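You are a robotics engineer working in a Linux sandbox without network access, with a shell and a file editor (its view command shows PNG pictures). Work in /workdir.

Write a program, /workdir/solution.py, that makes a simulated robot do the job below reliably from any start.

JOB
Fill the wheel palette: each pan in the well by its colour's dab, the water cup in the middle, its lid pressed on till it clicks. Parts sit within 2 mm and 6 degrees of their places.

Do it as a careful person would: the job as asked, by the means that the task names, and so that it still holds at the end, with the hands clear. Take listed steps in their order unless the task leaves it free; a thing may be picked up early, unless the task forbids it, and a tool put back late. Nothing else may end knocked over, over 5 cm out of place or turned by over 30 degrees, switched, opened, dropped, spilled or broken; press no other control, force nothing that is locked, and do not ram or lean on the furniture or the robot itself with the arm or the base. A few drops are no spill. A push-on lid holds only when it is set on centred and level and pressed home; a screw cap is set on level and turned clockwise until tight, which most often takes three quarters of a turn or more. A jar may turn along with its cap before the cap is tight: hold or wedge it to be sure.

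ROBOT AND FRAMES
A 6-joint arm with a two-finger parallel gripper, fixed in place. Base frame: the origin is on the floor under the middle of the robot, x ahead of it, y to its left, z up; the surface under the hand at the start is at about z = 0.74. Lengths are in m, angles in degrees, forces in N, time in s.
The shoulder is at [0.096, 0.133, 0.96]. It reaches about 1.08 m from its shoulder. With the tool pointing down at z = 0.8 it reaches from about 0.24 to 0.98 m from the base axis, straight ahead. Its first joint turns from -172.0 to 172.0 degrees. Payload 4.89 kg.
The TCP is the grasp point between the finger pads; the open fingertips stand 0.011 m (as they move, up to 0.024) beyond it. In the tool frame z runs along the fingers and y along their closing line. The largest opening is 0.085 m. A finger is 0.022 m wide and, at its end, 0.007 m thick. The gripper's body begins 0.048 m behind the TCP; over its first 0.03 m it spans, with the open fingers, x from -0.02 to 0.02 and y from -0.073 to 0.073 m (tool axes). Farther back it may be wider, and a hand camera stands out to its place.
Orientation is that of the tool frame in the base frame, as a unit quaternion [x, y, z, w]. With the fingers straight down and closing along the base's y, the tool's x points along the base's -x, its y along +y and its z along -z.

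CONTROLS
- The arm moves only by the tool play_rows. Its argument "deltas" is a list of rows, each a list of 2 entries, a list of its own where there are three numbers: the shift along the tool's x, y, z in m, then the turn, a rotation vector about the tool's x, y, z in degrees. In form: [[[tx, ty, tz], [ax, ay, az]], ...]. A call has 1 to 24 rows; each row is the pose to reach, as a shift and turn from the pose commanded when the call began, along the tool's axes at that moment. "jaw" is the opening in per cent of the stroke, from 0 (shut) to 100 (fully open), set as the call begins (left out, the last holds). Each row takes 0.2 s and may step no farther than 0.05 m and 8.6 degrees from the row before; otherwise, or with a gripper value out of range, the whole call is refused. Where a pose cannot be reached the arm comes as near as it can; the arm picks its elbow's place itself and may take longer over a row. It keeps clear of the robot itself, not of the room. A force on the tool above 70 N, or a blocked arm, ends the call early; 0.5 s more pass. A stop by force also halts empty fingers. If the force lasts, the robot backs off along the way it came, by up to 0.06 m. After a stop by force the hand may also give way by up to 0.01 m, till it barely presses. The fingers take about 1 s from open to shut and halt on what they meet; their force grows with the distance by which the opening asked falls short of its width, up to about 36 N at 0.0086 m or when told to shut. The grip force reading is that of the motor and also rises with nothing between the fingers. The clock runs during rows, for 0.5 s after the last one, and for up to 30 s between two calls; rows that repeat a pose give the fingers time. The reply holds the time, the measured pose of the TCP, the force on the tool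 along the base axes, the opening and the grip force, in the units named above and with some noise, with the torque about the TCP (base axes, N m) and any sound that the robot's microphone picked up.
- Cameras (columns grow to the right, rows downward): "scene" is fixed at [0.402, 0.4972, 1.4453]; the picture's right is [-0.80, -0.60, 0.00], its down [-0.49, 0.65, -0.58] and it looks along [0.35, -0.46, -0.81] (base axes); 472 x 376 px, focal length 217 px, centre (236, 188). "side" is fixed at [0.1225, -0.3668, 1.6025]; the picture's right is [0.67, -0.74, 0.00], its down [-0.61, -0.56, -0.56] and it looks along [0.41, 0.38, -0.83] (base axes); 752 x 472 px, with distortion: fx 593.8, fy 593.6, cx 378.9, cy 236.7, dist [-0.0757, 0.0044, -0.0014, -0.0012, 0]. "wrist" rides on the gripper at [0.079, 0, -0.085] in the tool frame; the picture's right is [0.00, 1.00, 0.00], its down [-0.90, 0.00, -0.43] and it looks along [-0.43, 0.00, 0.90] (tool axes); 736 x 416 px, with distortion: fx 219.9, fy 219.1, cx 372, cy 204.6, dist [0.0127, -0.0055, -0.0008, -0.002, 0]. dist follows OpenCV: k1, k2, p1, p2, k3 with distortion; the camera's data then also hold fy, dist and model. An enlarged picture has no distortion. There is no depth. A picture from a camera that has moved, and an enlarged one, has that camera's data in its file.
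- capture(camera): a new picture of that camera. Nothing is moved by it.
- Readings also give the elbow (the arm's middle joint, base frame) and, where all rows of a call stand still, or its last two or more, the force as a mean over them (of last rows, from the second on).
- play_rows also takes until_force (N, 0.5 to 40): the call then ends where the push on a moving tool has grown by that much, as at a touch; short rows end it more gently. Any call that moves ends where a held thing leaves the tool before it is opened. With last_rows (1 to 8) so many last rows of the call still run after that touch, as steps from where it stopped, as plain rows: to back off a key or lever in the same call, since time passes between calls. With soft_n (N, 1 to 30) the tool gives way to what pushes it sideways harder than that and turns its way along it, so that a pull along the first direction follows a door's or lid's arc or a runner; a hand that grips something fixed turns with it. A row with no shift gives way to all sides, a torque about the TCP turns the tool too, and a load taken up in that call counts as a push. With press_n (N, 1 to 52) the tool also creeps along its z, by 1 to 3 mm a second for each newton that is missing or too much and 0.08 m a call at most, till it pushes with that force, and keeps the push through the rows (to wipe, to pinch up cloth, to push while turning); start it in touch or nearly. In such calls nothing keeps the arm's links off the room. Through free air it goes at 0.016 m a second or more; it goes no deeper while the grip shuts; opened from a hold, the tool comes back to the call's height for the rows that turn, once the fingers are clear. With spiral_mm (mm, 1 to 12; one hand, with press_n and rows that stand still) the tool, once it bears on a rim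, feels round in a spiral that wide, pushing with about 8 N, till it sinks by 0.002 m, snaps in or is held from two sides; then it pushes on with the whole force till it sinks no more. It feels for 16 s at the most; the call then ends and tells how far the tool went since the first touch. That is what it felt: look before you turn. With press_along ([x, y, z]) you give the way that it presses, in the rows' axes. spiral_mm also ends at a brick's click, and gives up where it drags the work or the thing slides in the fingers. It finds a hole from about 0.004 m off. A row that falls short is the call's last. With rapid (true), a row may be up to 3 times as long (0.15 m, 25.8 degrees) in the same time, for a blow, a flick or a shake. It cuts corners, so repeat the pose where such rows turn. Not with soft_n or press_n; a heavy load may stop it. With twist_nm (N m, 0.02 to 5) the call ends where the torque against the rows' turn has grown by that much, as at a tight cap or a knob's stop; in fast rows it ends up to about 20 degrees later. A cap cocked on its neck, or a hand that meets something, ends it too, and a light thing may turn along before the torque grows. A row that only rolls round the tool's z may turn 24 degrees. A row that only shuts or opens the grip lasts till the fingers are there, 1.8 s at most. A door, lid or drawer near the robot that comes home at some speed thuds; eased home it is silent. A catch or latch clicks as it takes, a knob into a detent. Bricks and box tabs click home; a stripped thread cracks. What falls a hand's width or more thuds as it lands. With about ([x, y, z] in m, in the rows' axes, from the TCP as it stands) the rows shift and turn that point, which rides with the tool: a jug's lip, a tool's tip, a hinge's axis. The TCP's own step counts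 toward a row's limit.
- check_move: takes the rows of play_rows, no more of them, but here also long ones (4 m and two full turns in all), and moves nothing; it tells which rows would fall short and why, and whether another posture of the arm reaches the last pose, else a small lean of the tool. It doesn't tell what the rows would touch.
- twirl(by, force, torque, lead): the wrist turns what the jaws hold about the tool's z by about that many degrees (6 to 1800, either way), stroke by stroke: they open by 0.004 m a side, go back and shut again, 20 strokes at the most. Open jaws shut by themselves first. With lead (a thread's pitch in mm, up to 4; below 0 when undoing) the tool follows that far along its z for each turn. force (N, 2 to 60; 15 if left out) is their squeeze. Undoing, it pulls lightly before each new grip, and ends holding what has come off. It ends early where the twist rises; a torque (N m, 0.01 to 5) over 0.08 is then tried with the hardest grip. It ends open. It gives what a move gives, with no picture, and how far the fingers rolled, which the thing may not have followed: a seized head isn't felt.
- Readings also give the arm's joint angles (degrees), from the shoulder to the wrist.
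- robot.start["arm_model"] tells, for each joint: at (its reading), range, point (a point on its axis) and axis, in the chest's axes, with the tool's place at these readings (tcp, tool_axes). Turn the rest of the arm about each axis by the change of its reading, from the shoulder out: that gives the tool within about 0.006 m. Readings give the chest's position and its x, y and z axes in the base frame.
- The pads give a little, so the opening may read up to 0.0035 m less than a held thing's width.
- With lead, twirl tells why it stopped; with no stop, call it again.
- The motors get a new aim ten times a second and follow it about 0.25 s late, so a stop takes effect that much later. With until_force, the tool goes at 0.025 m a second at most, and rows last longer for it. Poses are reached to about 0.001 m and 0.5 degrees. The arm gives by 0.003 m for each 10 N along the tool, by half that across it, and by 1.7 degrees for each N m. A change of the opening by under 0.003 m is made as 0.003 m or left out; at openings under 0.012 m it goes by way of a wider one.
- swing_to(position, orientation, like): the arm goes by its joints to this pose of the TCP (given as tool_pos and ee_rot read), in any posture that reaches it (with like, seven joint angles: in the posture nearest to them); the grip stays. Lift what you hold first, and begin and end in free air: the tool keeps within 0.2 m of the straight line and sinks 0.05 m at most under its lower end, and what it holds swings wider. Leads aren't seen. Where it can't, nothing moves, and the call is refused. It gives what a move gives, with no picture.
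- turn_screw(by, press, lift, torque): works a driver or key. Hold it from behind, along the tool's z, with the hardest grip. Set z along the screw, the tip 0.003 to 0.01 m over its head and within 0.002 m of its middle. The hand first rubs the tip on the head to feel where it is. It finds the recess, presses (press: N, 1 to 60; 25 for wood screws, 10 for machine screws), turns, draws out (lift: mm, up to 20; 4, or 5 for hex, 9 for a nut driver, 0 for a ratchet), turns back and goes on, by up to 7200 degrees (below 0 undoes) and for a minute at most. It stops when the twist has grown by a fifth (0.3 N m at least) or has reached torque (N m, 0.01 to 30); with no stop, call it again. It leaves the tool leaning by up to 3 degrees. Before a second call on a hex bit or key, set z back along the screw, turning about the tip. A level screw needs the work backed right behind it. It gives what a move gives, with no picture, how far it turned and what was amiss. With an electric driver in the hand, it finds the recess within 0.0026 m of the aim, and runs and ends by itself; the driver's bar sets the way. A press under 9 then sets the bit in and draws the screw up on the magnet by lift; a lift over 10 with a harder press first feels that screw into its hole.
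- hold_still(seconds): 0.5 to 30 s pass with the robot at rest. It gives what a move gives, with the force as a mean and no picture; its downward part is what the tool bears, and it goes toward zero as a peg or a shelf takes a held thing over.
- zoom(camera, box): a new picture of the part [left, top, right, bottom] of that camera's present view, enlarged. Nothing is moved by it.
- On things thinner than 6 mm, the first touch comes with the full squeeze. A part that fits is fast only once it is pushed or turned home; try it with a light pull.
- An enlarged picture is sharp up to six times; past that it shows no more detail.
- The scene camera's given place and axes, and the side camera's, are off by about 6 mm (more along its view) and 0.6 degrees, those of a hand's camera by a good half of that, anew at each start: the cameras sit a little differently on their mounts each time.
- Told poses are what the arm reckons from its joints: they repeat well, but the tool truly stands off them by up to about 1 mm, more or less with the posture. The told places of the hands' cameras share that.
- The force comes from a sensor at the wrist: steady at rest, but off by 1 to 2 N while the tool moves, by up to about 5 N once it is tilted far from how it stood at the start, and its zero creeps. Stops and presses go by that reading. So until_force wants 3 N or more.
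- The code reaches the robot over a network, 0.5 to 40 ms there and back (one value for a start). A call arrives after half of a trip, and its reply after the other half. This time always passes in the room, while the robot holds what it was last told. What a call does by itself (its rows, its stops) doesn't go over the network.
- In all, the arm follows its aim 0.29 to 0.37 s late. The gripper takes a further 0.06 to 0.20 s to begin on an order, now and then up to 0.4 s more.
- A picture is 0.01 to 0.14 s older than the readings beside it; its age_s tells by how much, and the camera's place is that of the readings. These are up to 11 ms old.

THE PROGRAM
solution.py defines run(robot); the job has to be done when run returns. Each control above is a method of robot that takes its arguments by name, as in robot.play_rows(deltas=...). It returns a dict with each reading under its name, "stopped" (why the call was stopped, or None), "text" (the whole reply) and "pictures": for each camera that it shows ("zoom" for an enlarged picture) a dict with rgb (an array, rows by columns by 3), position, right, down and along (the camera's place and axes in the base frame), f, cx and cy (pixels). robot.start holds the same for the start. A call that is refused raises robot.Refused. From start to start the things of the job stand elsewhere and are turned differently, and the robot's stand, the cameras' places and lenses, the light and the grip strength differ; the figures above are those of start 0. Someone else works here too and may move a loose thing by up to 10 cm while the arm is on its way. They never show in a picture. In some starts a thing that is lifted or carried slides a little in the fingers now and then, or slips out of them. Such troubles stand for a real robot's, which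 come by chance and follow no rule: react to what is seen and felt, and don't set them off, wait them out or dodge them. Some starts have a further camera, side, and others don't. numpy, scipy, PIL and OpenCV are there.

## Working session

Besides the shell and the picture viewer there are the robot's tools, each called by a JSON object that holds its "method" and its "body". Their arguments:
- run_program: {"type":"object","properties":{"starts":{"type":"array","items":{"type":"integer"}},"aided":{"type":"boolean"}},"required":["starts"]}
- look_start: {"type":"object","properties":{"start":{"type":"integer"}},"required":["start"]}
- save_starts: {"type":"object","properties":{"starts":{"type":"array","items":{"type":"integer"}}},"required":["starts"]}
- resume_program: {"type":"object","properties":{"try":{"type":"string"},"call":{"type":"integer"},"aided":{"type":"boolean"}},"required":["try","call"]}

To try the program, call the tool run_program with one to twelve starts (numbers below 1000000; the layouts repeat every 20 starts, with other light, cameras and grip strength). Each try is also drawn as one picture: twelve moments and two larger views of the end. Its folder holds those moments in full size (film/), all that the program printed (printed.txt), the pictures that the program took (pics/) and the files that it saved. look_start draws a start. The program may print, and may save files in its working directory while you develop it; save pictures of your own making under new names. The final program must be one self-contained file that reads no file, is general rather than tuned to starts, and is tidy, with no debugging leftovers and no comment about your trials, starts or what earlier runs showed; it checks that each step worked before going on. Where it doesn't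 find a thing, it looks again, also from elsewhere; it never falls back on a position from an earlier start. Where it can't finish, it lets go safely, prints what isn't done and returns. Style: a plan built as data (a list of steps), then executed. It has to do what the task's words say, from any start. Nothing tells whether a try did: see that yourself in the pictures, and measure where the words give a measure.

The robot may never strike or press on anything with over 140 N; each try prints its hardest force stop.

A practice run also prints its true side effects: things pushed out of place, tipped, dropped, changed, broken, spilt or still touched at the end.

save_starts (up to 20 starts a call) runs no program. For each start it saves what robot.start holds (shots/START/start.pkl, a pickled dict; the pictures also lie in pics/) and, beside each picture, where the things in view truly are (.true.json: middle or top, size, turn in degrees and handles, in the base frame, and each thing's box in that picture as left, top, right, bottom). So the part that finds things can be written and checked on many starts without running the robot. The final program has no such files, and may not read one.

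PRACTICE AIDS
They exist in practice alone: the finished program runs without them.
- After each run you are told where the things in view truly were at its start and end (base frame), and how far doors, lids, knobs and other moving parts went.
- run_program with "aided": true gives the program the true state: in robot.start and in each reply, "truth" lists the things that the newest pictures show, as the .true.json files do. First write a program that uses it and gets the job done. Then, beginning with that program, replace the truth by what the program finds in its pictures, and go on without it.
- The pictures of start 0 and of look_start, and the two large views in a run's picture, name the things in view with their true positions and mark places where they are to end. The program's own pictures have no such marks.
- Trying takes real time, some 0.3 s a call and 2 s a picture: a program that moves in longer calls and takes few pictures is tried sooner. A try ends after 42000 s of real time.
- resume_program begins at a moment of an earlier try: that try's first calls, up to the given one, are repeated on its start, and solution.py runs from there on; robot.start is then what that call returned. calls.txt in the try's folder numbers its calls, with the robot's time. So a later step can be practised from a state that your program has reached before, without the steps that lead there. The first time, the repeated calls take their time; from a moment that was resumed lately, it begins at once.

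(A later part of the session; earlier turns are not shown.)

View /workdir/v/m_wrist.png

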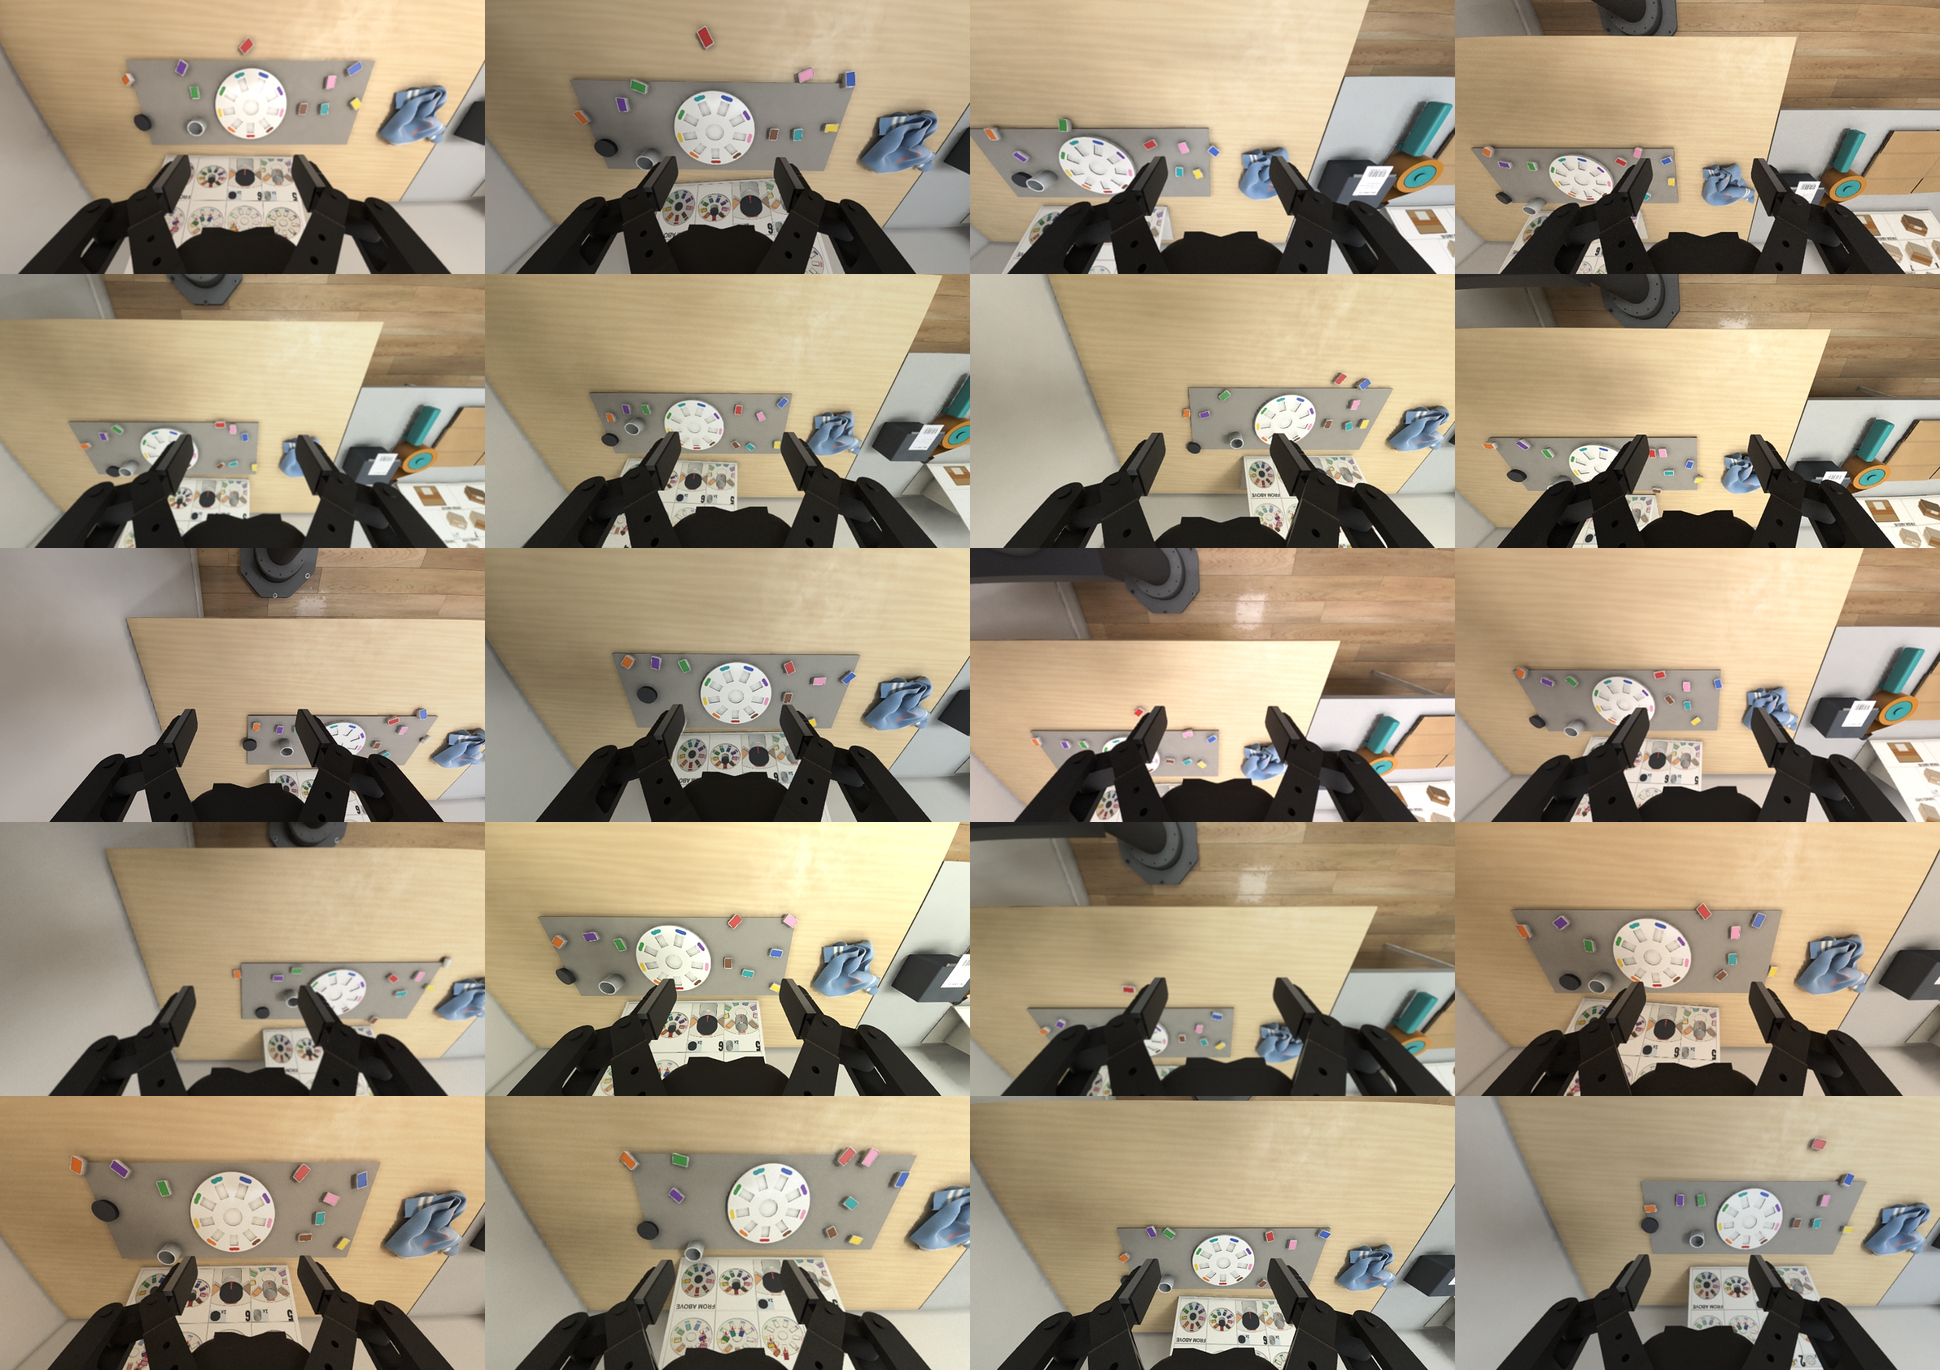

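View /workdir/v/m_scene.png

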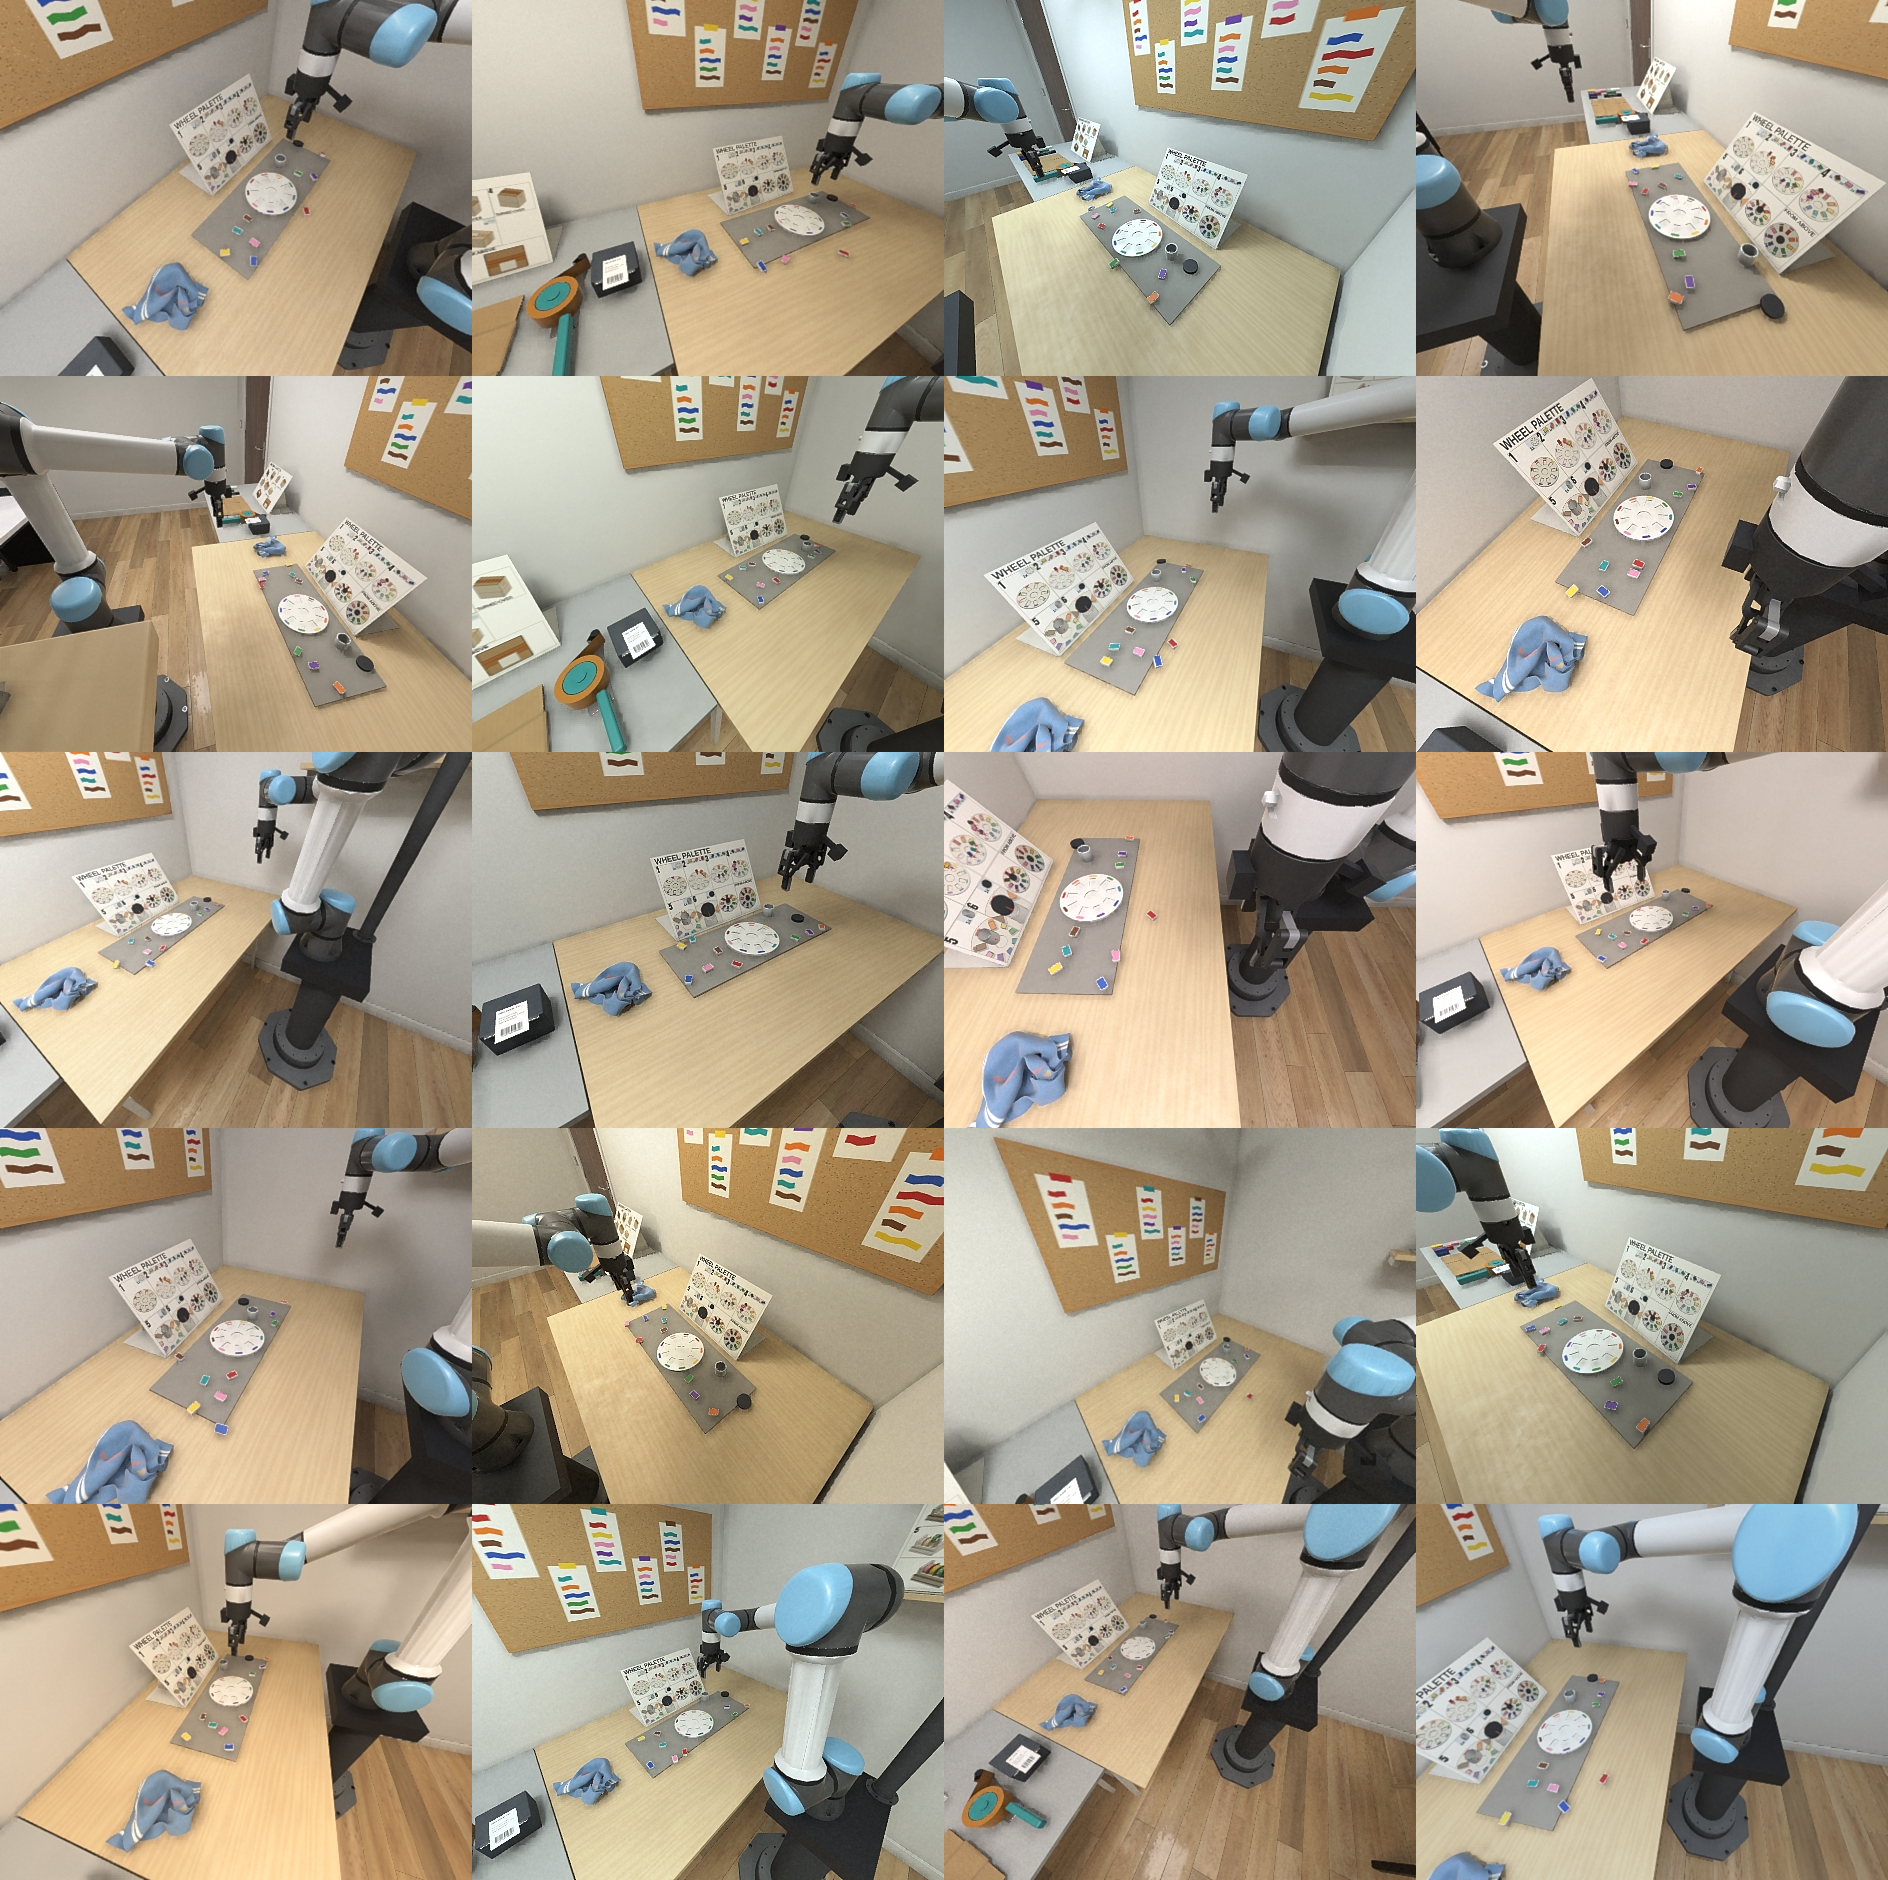

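```bash
cd /workdir; cat > solution.py <<'EOF'
import numpy as np, pickle, cv2
from scipy.spatial.transform import Rotation as Rot

def down(yaw):
    return Rot.from_euler('z', yaw, degrees=True).as_matrix() @ np.diag([-1., 1, -1])

class Arm:
    def __init__(s, robot):
        s.r = robot; s.last = robot.start
        s.p = np.array(s.last['tool_pos']); s.R = Rot.from_quat(s.last['ee_rot']).as_matrix()
    def go(s, p, R=None, step=0.04, **kw):
        p = np.array(p, float); R = s.R if R is None else R
        d = s.R.T @ (p - s.p); rv = Rot.from_matrix(s.R.T @ R).as_rotvec(degrees=True)
        n = int(max(1, np.ceil(np.linalg.norm(d) / step), np.ceil(np.linalg.norm(rv) / 8)))
        rows = [[list(d * k / n), list(rv * k / n)] for k in range(1, n + 1)] + [[list(d), list(rv)]]
        s.last = s.r.play_rows(deltas=rows, **kw)
        s.p, s.R = p, R
        print('go', p.round(4), '->', s.last['text'].replace('\n', ' | '), list(s.last.get('pictures', {})))
        return s.last

def px(pic, P):
    d = np.array(P) - pic['position']
    z = d @ pic['along']
    return np.array([pic['cx'] + pic['f'] * (d @ pic['right']) / z, pic['cy'] + pic['f'] * (d @ pic['down']) / z])

def run(robot):
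    a = Arm(robot)
    T = {t['name']: t for t in robot.start['truth']}
    print(robot.start['truth'])
    log = {}
    def zoom(name, cam, P, half):
        r = robot.capture(camera=cam); pic = r['pictures'][cam]
        log[name + '_full'] = r
        u = px(pic, P)
        box = [int(u[0] - half), int(u[1] - half), int(u[0] + half), int(u[1] + half)]
        box = [max(0, box[0]), max(0, box[1]), min(pic['rgb'].shape[1], box[2]), min(pic['rgb'].shape[0], box[3])]
        r = robot.zoom(camera=cam, box=box)
        log[name] = r
        z = r['pictures']['zoom']
        print(name, box, r['text'], {k: (v.shape if k == 'rgb' else v) for k, v in z.items()})
    zoom('leaf', 'side', T['palette leaflet']['centre'], 140)
    c = np.array(T['wheel palette']['centre'])
    a.go(c + [0, 0, 0.12], down(0))
    zoom('pal', 'wrist', c, 110)
    a.go(c + [0, 0, 0.04], down(0))
    zoom('pal2', 'wrist', c + [-0.065, 0.02, 0], 80)
    for n in ['brown watercolour pan', 'water cup', 'cup lid']:
        c = np.array(T[n]['centre'])
        a.go([a.p[0], a.p[1], 0.86])
        a.go([c[0], c[1], 0.86])
        a.go([c[0], c[1], c[2] + 0.06])
        zoom(n.split()[0], 'wrist', c, 60)
    a.go([a.p[0], a.p[1], 0.9])
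    pickle.dump(log, open('log.pkl', 'wb'))
EOF
```

```text
(no output)
```

{"method": "run_program", "body": {"starts": [1], "aided": true}}

```text
start 1: the program ran to its end; ended at 17 s after 24 calls; force stops 0; side effects: none; picture: runs/003_start1/film.png
truly, at the start (base frame, m): red watercolour pan middle [0.444, 0.015, 0.746], turned 28.0 degrees; orange watercolour pan middle [0.606, -0.283, 0.754], turned 24.0 degrees; yellow watercolour pan middle [0.625, 0.308, 0.754], turned -87.0 degrees; green watercolour pan middle [0.535, -0.132, 0.754], turned -112.0 degrees; teal watercolour pan middle [0.644, 0.231, 0.754], turned 8.0 degrees; blue watercolour pan middle [0.517, 0.315, 0.751], turned -174.0 degrees; purple watercolour pan middle [0.574, -0.179, 0.754], turned -5.0 degrees; pink watercolour pan middle [0.508, 0.223, 0.746], turned -66.0 degrees; brown watercolour pan middle [0.644, 0.171, 0.754], turned -1.0 degrees; water cup middle [0.714, -0.146, 0.768], turned 178.0 degrees; cup lid middle [0.691, -0.259, 0.754], turned 31.0 degrees; wheel palette middle [0.639, 0.026, 0.754], turned -90.0 degrees; palette project board middle [0.644, 0.026, 0.744], turned -90.0 degrees; palette leaflet middle [0.902, 0.079, 0.873], turned -85.0 degrees
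truly, at the end (base frame, m): red watercolour pan middle [0.444, 0.015, 0.746], turned 28.0 degrees; orange watercolour pan middle [0.606, -0.283, 0.754], turned 24.0 degrees; yellow watercolour pan middle [0.625, 0.308, 0.754], turned -87.0 degrees; green watercolour pan middle [0.535, -0.132, 0.754], turned -112.0 degrees; teal watercolour pan middle [0.644, 0.231, 0.754], turned 8.0 degrees; blue watercolour pan middle [0.517, 0.315, 0.751], turned -174.0 degrees; purple watercolour pan middle [0.574, -0.179, 0.754], turned -5.0 degrees; pink watercolour pan middle [0.508, 0.223, 0.746], turned -66.0 degrees; brown watercolour pan middle [0.644, 0.171, 0.754], turned -1.0 degrees; water cup middle [0.714, -0.146, 0.768], turned 178.0 degrees; cup lid middle [0.691, -0.259, 0.754], turned 31.0 degrees; wheel palette middle [0.639, 0.026, 0.754], turned -90.0 degrees; palette project board middle [0.644, 0.026, 0.744], turned -90.0 degrees; palette leaflet middle [0.902, 0.079, 0.873], turned -85.0 degrees
 -0.1465,  0.9151]), 'right': array([ 5.e-04,  1.e+00, -2.e-04]), 'down': array([ 9.023e-01, -4.000e-04,  4.311e-01]), 'along': array([ 4.311e-01, -3.000e-04, -9.023e-01]), 'f': 760.1, 'cx': 367.6, 'cy': 178.6, 'age_s': 0.126, 'rgb': (416, 736, 3)}
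go [ 0.714 -0.146  0.86 ] -> t: 12.8 | tool_pos: [0.7135, -0.1466, 0.86] | ee_rot: [0.0, 1.0, 0.0, 0.001] | wrist_force: [-0.2, 0.4, -0.4] | moment: [-0.06, -0.03, 0.0] | grip_width: 0.0851 | finger_force: 0.2 | joint angles: [-24.2, 32.6, 0.0, 90.9, 123.5, 90.0, -24.2] | elbow: [0.2721, -0.0871, 1.3179] | joints allow a turn about the tool's z of: [200.0, -150.0] | chest position: [0.0, -0.0001, 0.9601] | chest axes: [[1.0, 0.0, 0.0], [0.0, 1.0, 0.0], [0.0, 0.0, 1.0]] []
go [ 0.691 -0.259  0.86 ] -> t: 14.2 | tool_pos: [0.6905, -0.2598, 0.86] | ee_rot: [0.0, 1.0, 0.0, 0.001] | wrist_force: [-0.1, 0.9, 0.1] | moment: [-0.12, -0.02, 0.01] | grip_width: 0.0851 | finger_force: 0.1 | joint angles: [-33.7, 34.0, 0.0, 88.4, 122.5, 89.9, -33.7] | elbow: [0.262, -0.126, 1.3121] | joints allow a turn about the tool's z of: [200.0, -140.0] | chest position: [0.0, -0.0001, 0.9601] | chest axes: [[1.0, -0.0001, 0.0], [0.0001, 1.0, 0.0], [0.0, 0.0, 1.0]] []
go [ 0.691 -0.259  0.814] -> t: 15.4 | tool_pos: [0.6908, -0.2595, 0.8142] | ee_rot: [0.0, 1.0, 0.0, 0.0] | wrist_force: [0.1, 0.9, 0.3] | moment: [-0.11, 0.01, 0.01] | grip_width: 0.0851 | finger_force: 0.1 | joint angles: [-33.7, 37.6, 0.0, 90.3, 127.9, 90.0, -33.7] | elbow: [0.2797, -0.138, 1.2969] | joints allow a turn about the tool's z of: [200.0, -140.0] | chest position: [0.0, -0.0001, 0.9601] | chest axes: [[1.0, 0.0, 0.0], [0.0, 1.0, 0.0], [0.0, 0.0, 1.0]] []
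cup [313, 153, 433, 273] 3.46 times; it has an f, cx and cy of its own {'position': array([ 0.6133, -0.2597,  0.9008]), 'right': array([8.e-04, 1.e+00, 0.e+00]), 'down': array([ 9.023e-01, -8.000e-04,  4.313e-01]), 'along': array([ 4.313e-01, -3.000e-04, -9.023e-01]), 'f': 760.1, 'cx': 364.0, 'cy': 178.6, 'age_s': 0.132, 'rgb': (416, 736, 3)}
go [ 0.691 -0.259  0.9  ] -> t: 16.8 | tool_pos: [0.6905, -0.2594, 0.9] | ee_rot: [0.0, 1.0, 0.0, 0.001] | wrist_force: [0.1, 0.3, -0.2] | moment: [-0.03, 0.0, -0.01] | grip_width: 0.0851 | finger_force: 0.0 | joint angles: [-33.7, 31.2, 0.0, 86.3, 117.6, 90.0, -33.7] | elbow: [0.247, -0.1169, 1.323] | joints allow a turn about the tool's z of: [200.0, -140.0] | chest position: [0.0, -0.0001, 0.9601] | chest axes: [[1.0, 0.0, 0.0], [0.0, 1.0, 0.0], [0.0, 0.0, 1.0]] []
```

```bash
cd /workdir; ls -R runs/003_start1; cat runs/003_start1/calls.txt; head -c 5500 runs/003_start1/printed.txt | tail -c 3000
```

```text
runs/003_start1:
calls.txt
film
film.png
log.pkl
pics
printed.txt
solution.py

runs/003_start1/film:
00_0s.png
01_0s.png
02_6s.png
03_6s.png
04_6s.png
05_11s.png
06_11s.png
07_17s.png
08_17s.png
09_17s.png
10_17s.png
11_17s.png

runs/003_start1/pics:
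000_scene.json
000_scene.png
000_side.json
000_side.png
000_wrist.json
000_wrist.png
001_side.json
001_side.png
002_zoom.json
002_zoom.png
004_wrist.json
004_wrist.png
005_zoom.json
005_zoom.png
007_wrist.json
007_wrist.png
008_zoom.json
008_zoom.png
013_wrist.json
013_wrist.png
014_zoom.json
014_zoom.png
019_wrist.json
019_wrist.png
020_zoom.json
020_zoom.png
024_wrist.json
024_wrist.png
025_zoom.json
025_zoom.png
1 0.1 s capture
2 0.1 s zoom
3 1.7 s play_rows
4 1.7 s capture
5 1.7 s zoom
6 2.9 s play_rows
7 2.9 s capture
8 3.0 s zoom
9 4.2 s play_rows
10 5.8 s play_rows
11 6.9 s play_rows
12 7.0 s capture
13 7.0 s zoom
14 8.2 s play_rows
15 10.8 s play_rows
16 11.8 s play_rows
17 11.8 s capture
18 11.8 s zoom
19 12.8 s play_rows
20 14.2 s play_rows
21 15.4 s play_rows
22 15.4 s capture
23 15.4 s zoom
24 16.8 s play_rows
 1.0, 0.0, 0.0] | wrist_force: [-0.8, 0.5, 0.8] | moment: [-0.07, -0.12, 0.01] | grip_width: 0.0851 | finger_force: 0.1 | joint angles: [-10.9, 21.1, 0.0, 106.6, 127.8, 90.0, -10.9] | elbow: [0.2119, -0.022, 1.3559] | joints allow a turn about the tool's z of: [180.0, -160.0] | chest position: [0.0, -0.0001, 0.9601] | chest axes: [[1.0, 0.0, 0.0], [0.0, 1.0, 0.0], [0.0, 0.0, 1.0]] []
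pal [262, 75, 482, 295] 1.89 times; it has an f, cx and cy of its own {'position': array([0.5612, 0.0252, 0.9609]), 'right': array([7.e-04, 1.e+00, 5.e-04]), 'down': array([ 9.025e-01, -8.000e-04,  4.305e-01]), 'along': array([ 4.305e-01,  2.000e-04, -9.025e-01]), 'f': 415.7, 'cx': 367.3, 'cy': 244.5, 'age_s': 0.103, 'rgb': (416, 736, 3)}
go [0.639 0.026 0.794] -> t: 2.9 | tool_pos: [0.6383, 0.0255, 0.7943] | ee_rot: [0.0, 1.0, 0.0, 0.0] | wrist_force: [0.0, -0.3, 0.4] | moment: [0.05, 0.01, 0.02] | grip_width: 0.0851 | finger_force: 0.1 | joint angles: [-10.9, 28.9, 0.0, 110.0, 139.0, 90.0, -10.9] | elbow: [0.263, -0.032, 1.3319] | joints allow a turn about the tool's z of: [180.0, -160.0] | chest position: [0.0, -0.0001, 0.9601] | chest axes: [[1.0, 0.0, 0.0], [0.0, 1.0, 0.0], [0.0, 0.0, 1.0]] []
pal2 [329, 46, 489, 206] 2.61 times; it has an f, cx and cy of its own {'position': array([0.5607, 0.0254, 0.8809]), 'right': array([6.e-04, 1.e+00, 2.e-04]), 'down': array([ 9.023e-01, -7.000e-04,  4.311e-01]), 'along': array([ 0.4311, -0.    , -0.9023]), 'f': 573.0, 'cx': 271.5, 'cy': 412.1, 'age_s': 0.108, 'rgb': (416, 736, 3)}
go [0.639 0.026 0.86 ] -> t: 4.2 | tool_pos: [0.6387, 0.0252, 0.8605] | ee_rot: [0.0, 1.0, 0.0, 0.0] | wrist_force: [-0.5, 0.5, -0.2] | moment: [-0.06, -0.06, -0.01] | grip_width: 0.0851 | finger_force: 0.1 | joint angles: [-10.9, 22.4, 0.0, 107.4, 129.8, 90.0, -10.9] | elbow: [0.22, -0.0242, 1.3531] | joints allow a turn about the tool's z of: [180.0, -160.0] | chest position: [0.0, -0.0001, 0.9601] | chest axes: [[1.0, 0.0, 0.0], [0.0, 1.0, 0.0], [0.0, 0.0, 1.0]] []
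go [0.644 0.171 0.86 ] -> t: 5.8 | tool_pos: [0.6439, 0.1707, 0.8596] | ee_rot: [0.0, 1.0, 0.0, 0.0] | wrist_force: [-0.2, 0.3, 0.0] | moment: [-0.03, -0.05, 0.01] | grip_width: 0.0851 | finger_force: 0.0 | joint angles: [3.6, 25.7, 0.0, 102.3, 128.0, 90.0, 3.6] | elbow: [0.2442, 0.0191, 1.3431] | joints allow a turn about the tool's z of: [170.0, -170.0] | chest position: [0.0, -0.0001, 0.9601] | chest axes: [[1.0, 0.0001, 0.0], [-0.0001, 1.0, 0.0], [0.0, 0.0, 1.0]] []
go [0.644 0.171 0.814] -> t: 6.9 | tool_pos: [0.6442, 0.1706, 0.8144] | ee_rot: [0.0, 1.0, 0.0, 0.001] | wrist_force: [-0.2, 0.6, 0.5] | moment: [-0.07, -0.03, 0.0] | grip_width: 0.0851 | finger_force: 0.1 | joint angles: [3.6, 29.8, 0.0, 104.2, 134.1, 90.0, 3.6] | elbow: [0.2711, 0.0201, 1.329] | joints allow a turn about the tool's z of: [170.0, -170.0] | chest position: [0.0, -0.0001, 0.9601] | chest axes: [[1.0, 0.0, 0.0], [0.0, 1.0, 0.0], [0.0, 0.0, 1.0]] []
brown [312, 152, 432, 272] 3.45 times; it has an f, cx
```

View /workdir/runs/003_start1/pics/002_zoom.png

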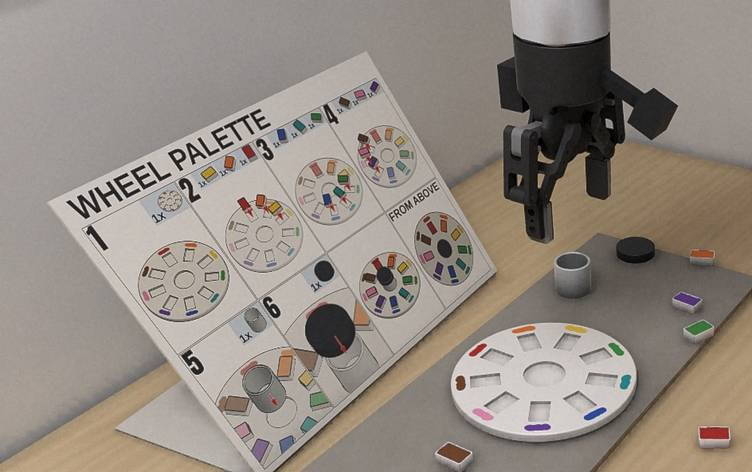

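View /workdir/runs/003_start1/pics/005_zoom.png

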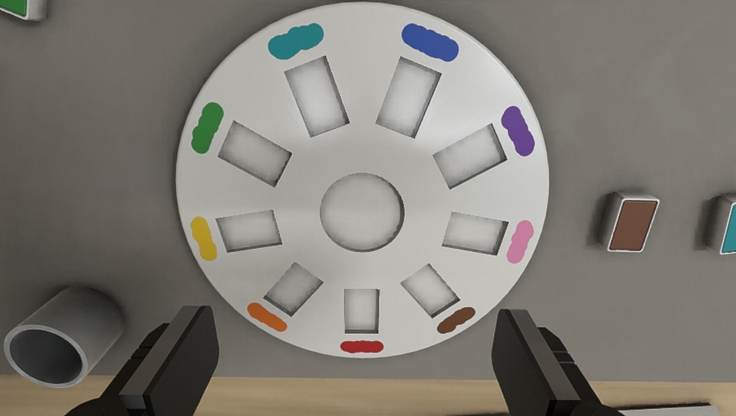

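View /workdir/runs/003_start1/pics/008_zoom.png

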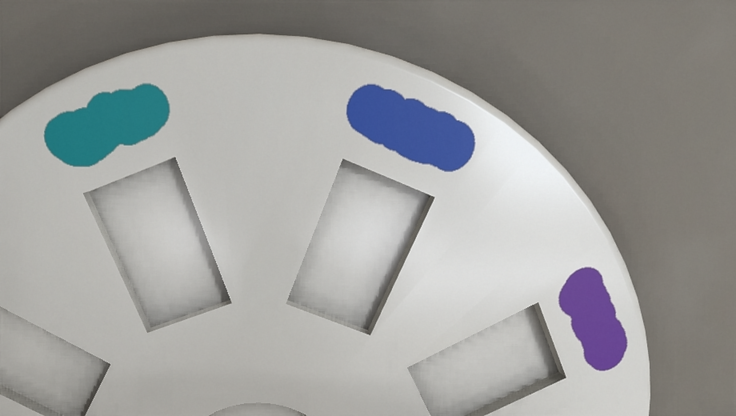

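View /workdir/runs/003_start1/pics/014_zoom.png

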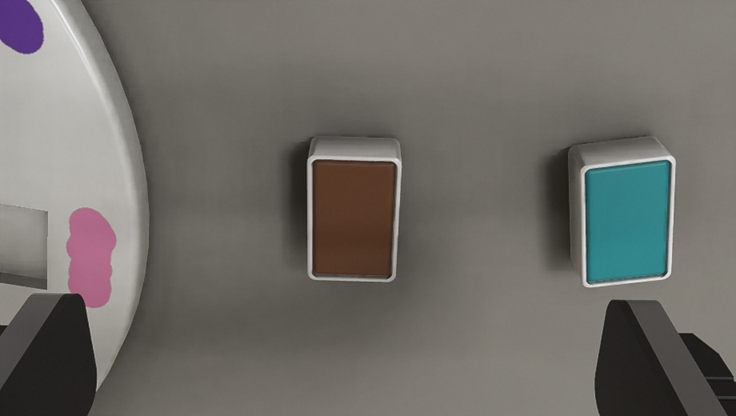

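View /workdir/runs/003_start1/pics/020_zoom.png

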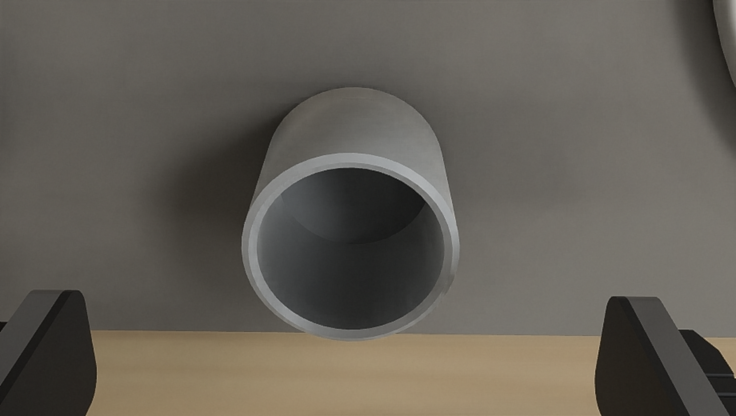

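View /workdir/runs/003_start1/pics/025_zoom.png

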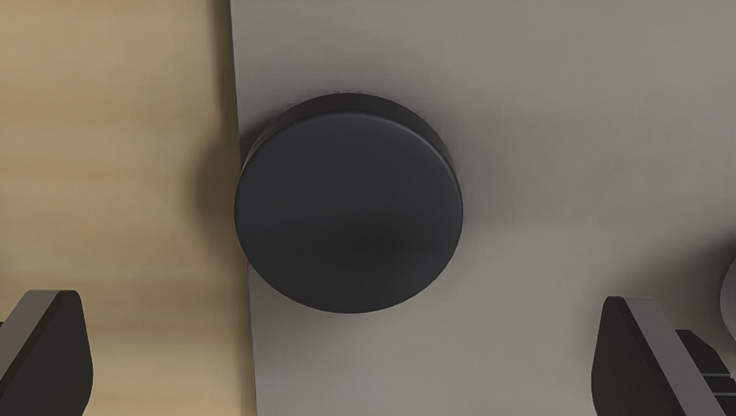

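```bash
cd /workdir; cat > geo.py <<'EOF'
import numpy as np, cv2, pickle
def proj(pic, P):
    d = np.asarray(P, float) - pic['position']
    z = d @ pic['along']; x = d @ pic['right'] / z; y = d @ pic['down'] / z
    if 'dist' in pic:
        k1,k2,p1,p2,k3 = pic['dist']; r2 = x*x+y*y; g = 1+k1*r2+k2*r2*r2+k3*r2**3
        x, y = x*g+2*p1*x*y+p2*(r2+2*x*x), y*g+p1*(r2+2*y*y)+2*p2*x*y
    return np.stack([pic['cx']+pic['f']*x, pic['cy']+pic.get('fy',pic['f'])*y], -1)
def rect(pic, c, half, res, z, off=-0.5):
    n = int(2*half/res)
    g = (np.arange(n)-n/2+0.5)*res
    X, Y = np.meshgrid(c[0]+g, c[1]+g, indexing='ij')
    uv = (proj(pic, np.stack([X,Y,np.full_like(X,z)],-1))+off).astype(np.float32)
    return cv2.remap(pic['rgb'], uv[...,0], uv[...,1], cv2.INTER_CUBIC)
EOF
python3 -c "
from geo import *
L=pickle.load(open('runs/003_start1/log.pkl','rb'))
print(L['pal_full'].keys()); print(L['pal_full']['truth'][:2])
im=rect(L['pal']['pictures']['zoom'],[0.639,0.026],0.11,0.0002,0.76)
cv2.imwrite('v/a.png',im[...,::-1])
im=rect(L['pal2']['pictures']['zoom'],[0.639-0.05,0.026],0.055,0.0001,0.76)
cv2.imwrite('v/b.png',im[...,::-1])
"
```

```text
dict_keys(['stopped', 'text', 'taken', 'truth', 'pictures'])
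[{'name': 'red watercolour pan', 'centre': [0.444, 0.015, 0.746], 'size': [0.031, 0.02, 0.012], 'yaw': 28.0, 'tilt': 0, 'foot_top_z': [0.74, 0.752]}, {'name': 'orange watercolour pan', 'centre': [0.606, -0.283, 0.754], 'size': [0.031, 0.02, 0.012], 'yaw': 24.0, 'tilt': 0, 'foot_top_z': [0.748, 0.76]}]
```

View /workdir/v/a.png

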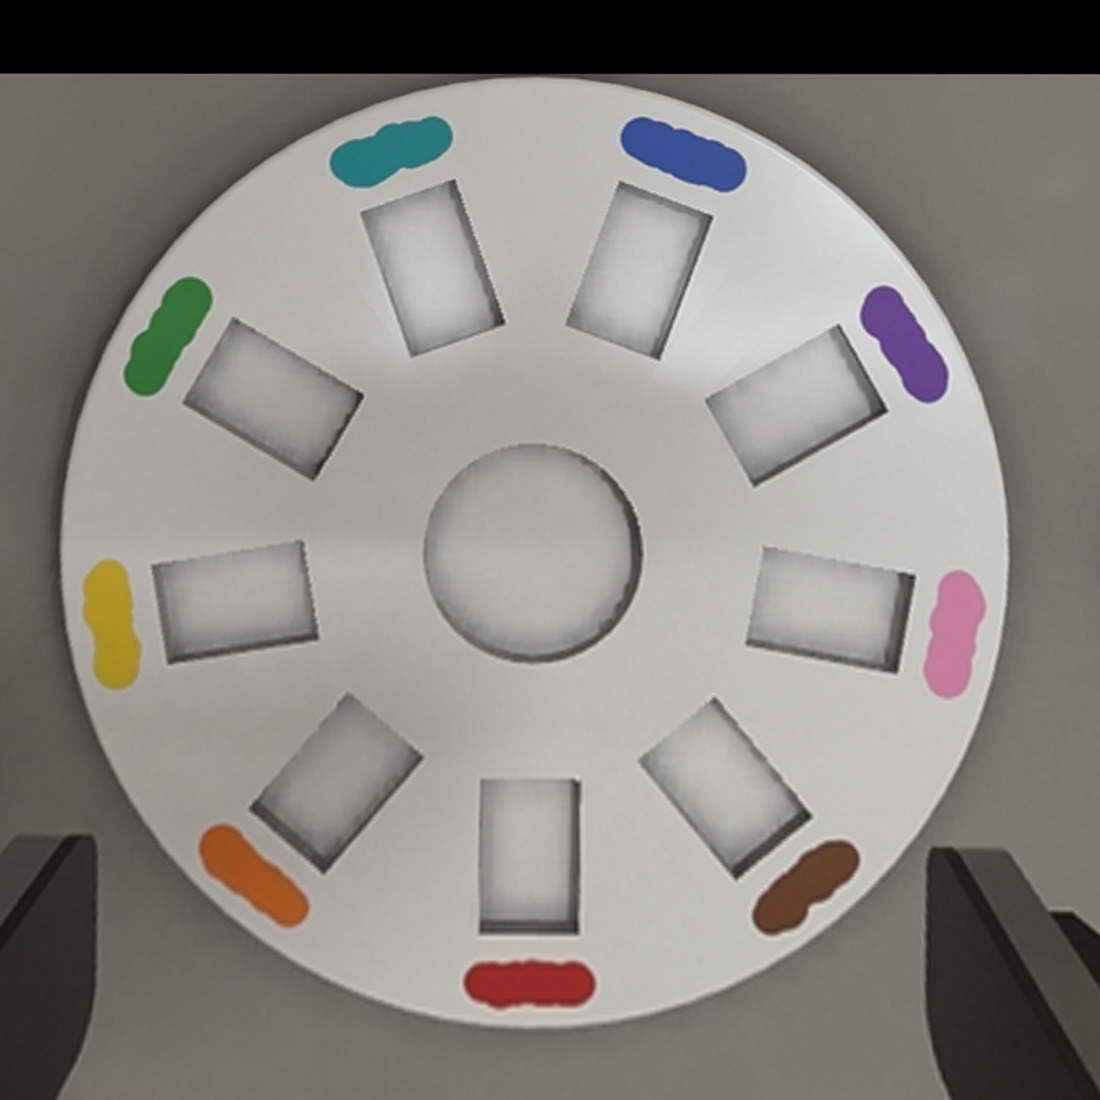

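View /workdir/v/b.png

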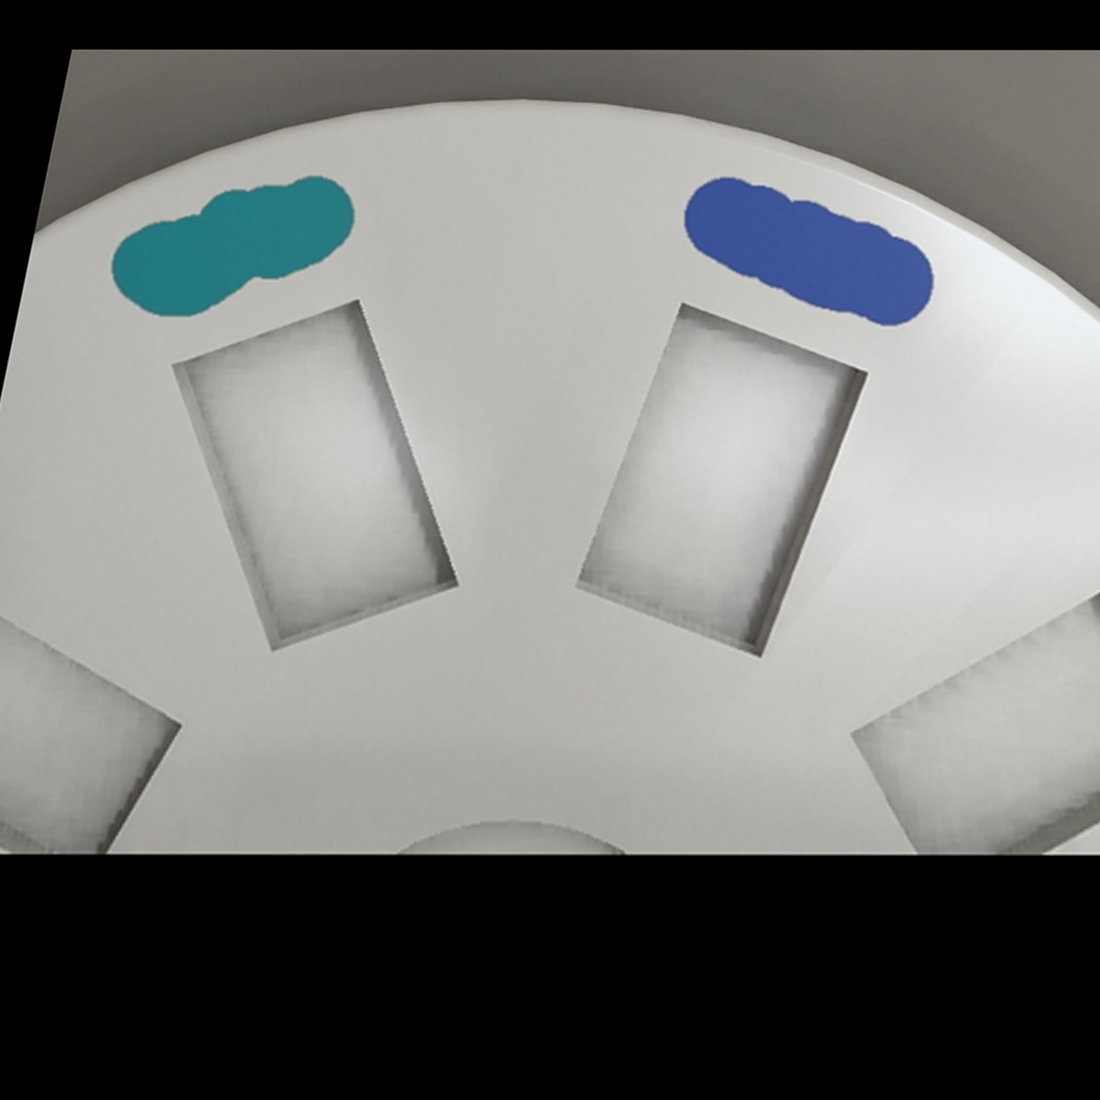

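```bash
cd /workdir; cat > devlib.py <<'EOF'
import numpy as np, pickle, cv2
from scipy.spatial.transform import Rotation as Rot

def down(yaw, pitch=0):
    return Rot.from_euler('z', yaw, degrees=True).as_matrix() @ Rot.from_euler('y', pitch, degrees=True).as_matrix() @ np.diag([-1., 1, -1])

class Arm:
    def __init__(s, robot):
        s.r = robot; s.last = robot.start; s.sync(); s.log = {}
    def sync(s):
        s.p = np.array(s.last['tool_pos']); s.R = Rot.from_quat(s.last['ee_rot']).as_matrix()
    def go(s, p, R=None, step=0.04, say=False, **kw):
        p = np.array(p, float); R = s.R if R is None else R
        d = s.R.T @ (p - s.p); rv = Rot.from_matrix(s.R.T @ R).as_rotvec(degrees=True)
        n = int(max(1, np.ceil(np.linalg.norm(d) / step), np.ceil(np.linalg.norm(rv) / 8)))
        rows = [[list(d * k / n), list(rv * k / n)] for k in range(1, n + 1)] + [[list(d), list(rv)]]
        s.last = s.r.play_rows(deltas=rows, **kw)
        s.p, s.R = p, R
        L = s.last
        if say or L['stopped']:
            print('go', p.round(4), '->', L['tool_pos'], 'F', L['wrist_force'], 'w', L['grip_width'], L['finger_force'], L['stopped'], {k: v for k, v in L.items() if k not in s.r.start and not k.startswith('joints')})
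        if L['stopped']: s.sync()
        return L
    def cam(s):
        return dict(position=s.p + s.R @ [0.079, 0, -0.085], right=s.R @ [0, 1, 0], down=s.R @ [-0.9023, 0, -0.431], along=s.R @ [-0.431, 0, 0.9023], f=219.9, cx=372, cy=204.6)
    def zoom(s, name, P, mag):
        u = px(s.cam(), P); hw, hh = 368 / mag, 208 / mag
        u = np.clip(u, [hw, hh], [736 - hw, 416 - hh])
        r = s.r.zoom(camera='wrist', box=[float(u[0] - hw), float(u[1] - hh), float(u[0] + hw), float(u[1] + hh)])
        r['tool_pos'] = s.last['tool_pos']; r['ee_rot'] = s.last['ee_rot']; r['grip_width'] = s.last['grip_width']
        s.log[name] = r
        return r

def px(pic, P):
    d = np.array(P) - pic['position']
    z = d @ pic['along']
    return np.array([pic['cx'] + pic['f'] * (d @ pic['right']) / z, pic['cy'] + pic['f'] * (d @ pic['down']) / z])
EOF
cat devlib.py > solution.py; cat >> solution.py <<'EOF'
def run(robot):
    a = Arm(robot)
    T = {t['name']: t for t in robot.start['truth']}
    c = np.array(T['wheel palette']['centre']); c[2] = 0.76
    for i, (yaw, pitch, h) in enumerate([(0,0,.1),(45,0,.1),(90,0,.1),(0,0,.16),(-45,0,.1),(-90,0,.1),(0,-20,.1),(0,20,.12)]):
        R = down(yaw, pitch)
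        a.go(c + [0, 0, 0.13], a.R)
        a.go(c - R @ [0.012, 0, h], R, say=True)
        a.zoom(f'pal{i}', c, 1.6 if h < .15 else 2.2)
    a.go(c + [0, 0, 0.1], down(0))
    for n, mag in [('brown watercolour pan', 6), ('water cup', 4), ('cup lid', 4), ('orange watercolour pan', 6)]:
        c = np.array(T[n]['centre'])
        a.go([a.p[0], a.p[1], 0.86], down(0))
        a.go([c[0], c[1], 0.86])
        for i, (yaw, pitch) in enumerate([(0,0),(60,0),(-60,0),(0,-35)]):
            R = down(yaw, pitch)
            a.go(c - R @ [0.0, 0, 0.065], R)
            a.zoom(n.replace(' ', '_') + str(i), c, mag)
    a.go([a.p[0], a.p[1], 0.86], down(0))
    spot = np.array([0.66, 0.25, 0.86])
    a.go(spot)
    for jaw in [100, 60, 50, 35, 22, 0]:
        a.go([spot[0], spot[1], 0.79], jaw=jaw)
        a.go(a.p, say=True); 
        a.zoom(f'fing{jaw}', a.p + [0, 0, -0.015], 2.5)
        a.go([spot[0], spot[1], 0.75], step=0.002, until_force=4, say=True)
        r = robot.hold_still(seconds=0.5); print('  hold', r['tool_pos'], r['wrist_force'])
        if jaw == 100: print(a.last['text'])
        a.last = r
        a.sync(); a.R = a.R
    a.go([spot[0], spot[1], 0.86], down(0), say=True)
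    pickle.dump(a.log, open('log.pkl', 'wb'))
EOF
```

```text
(no output)
```

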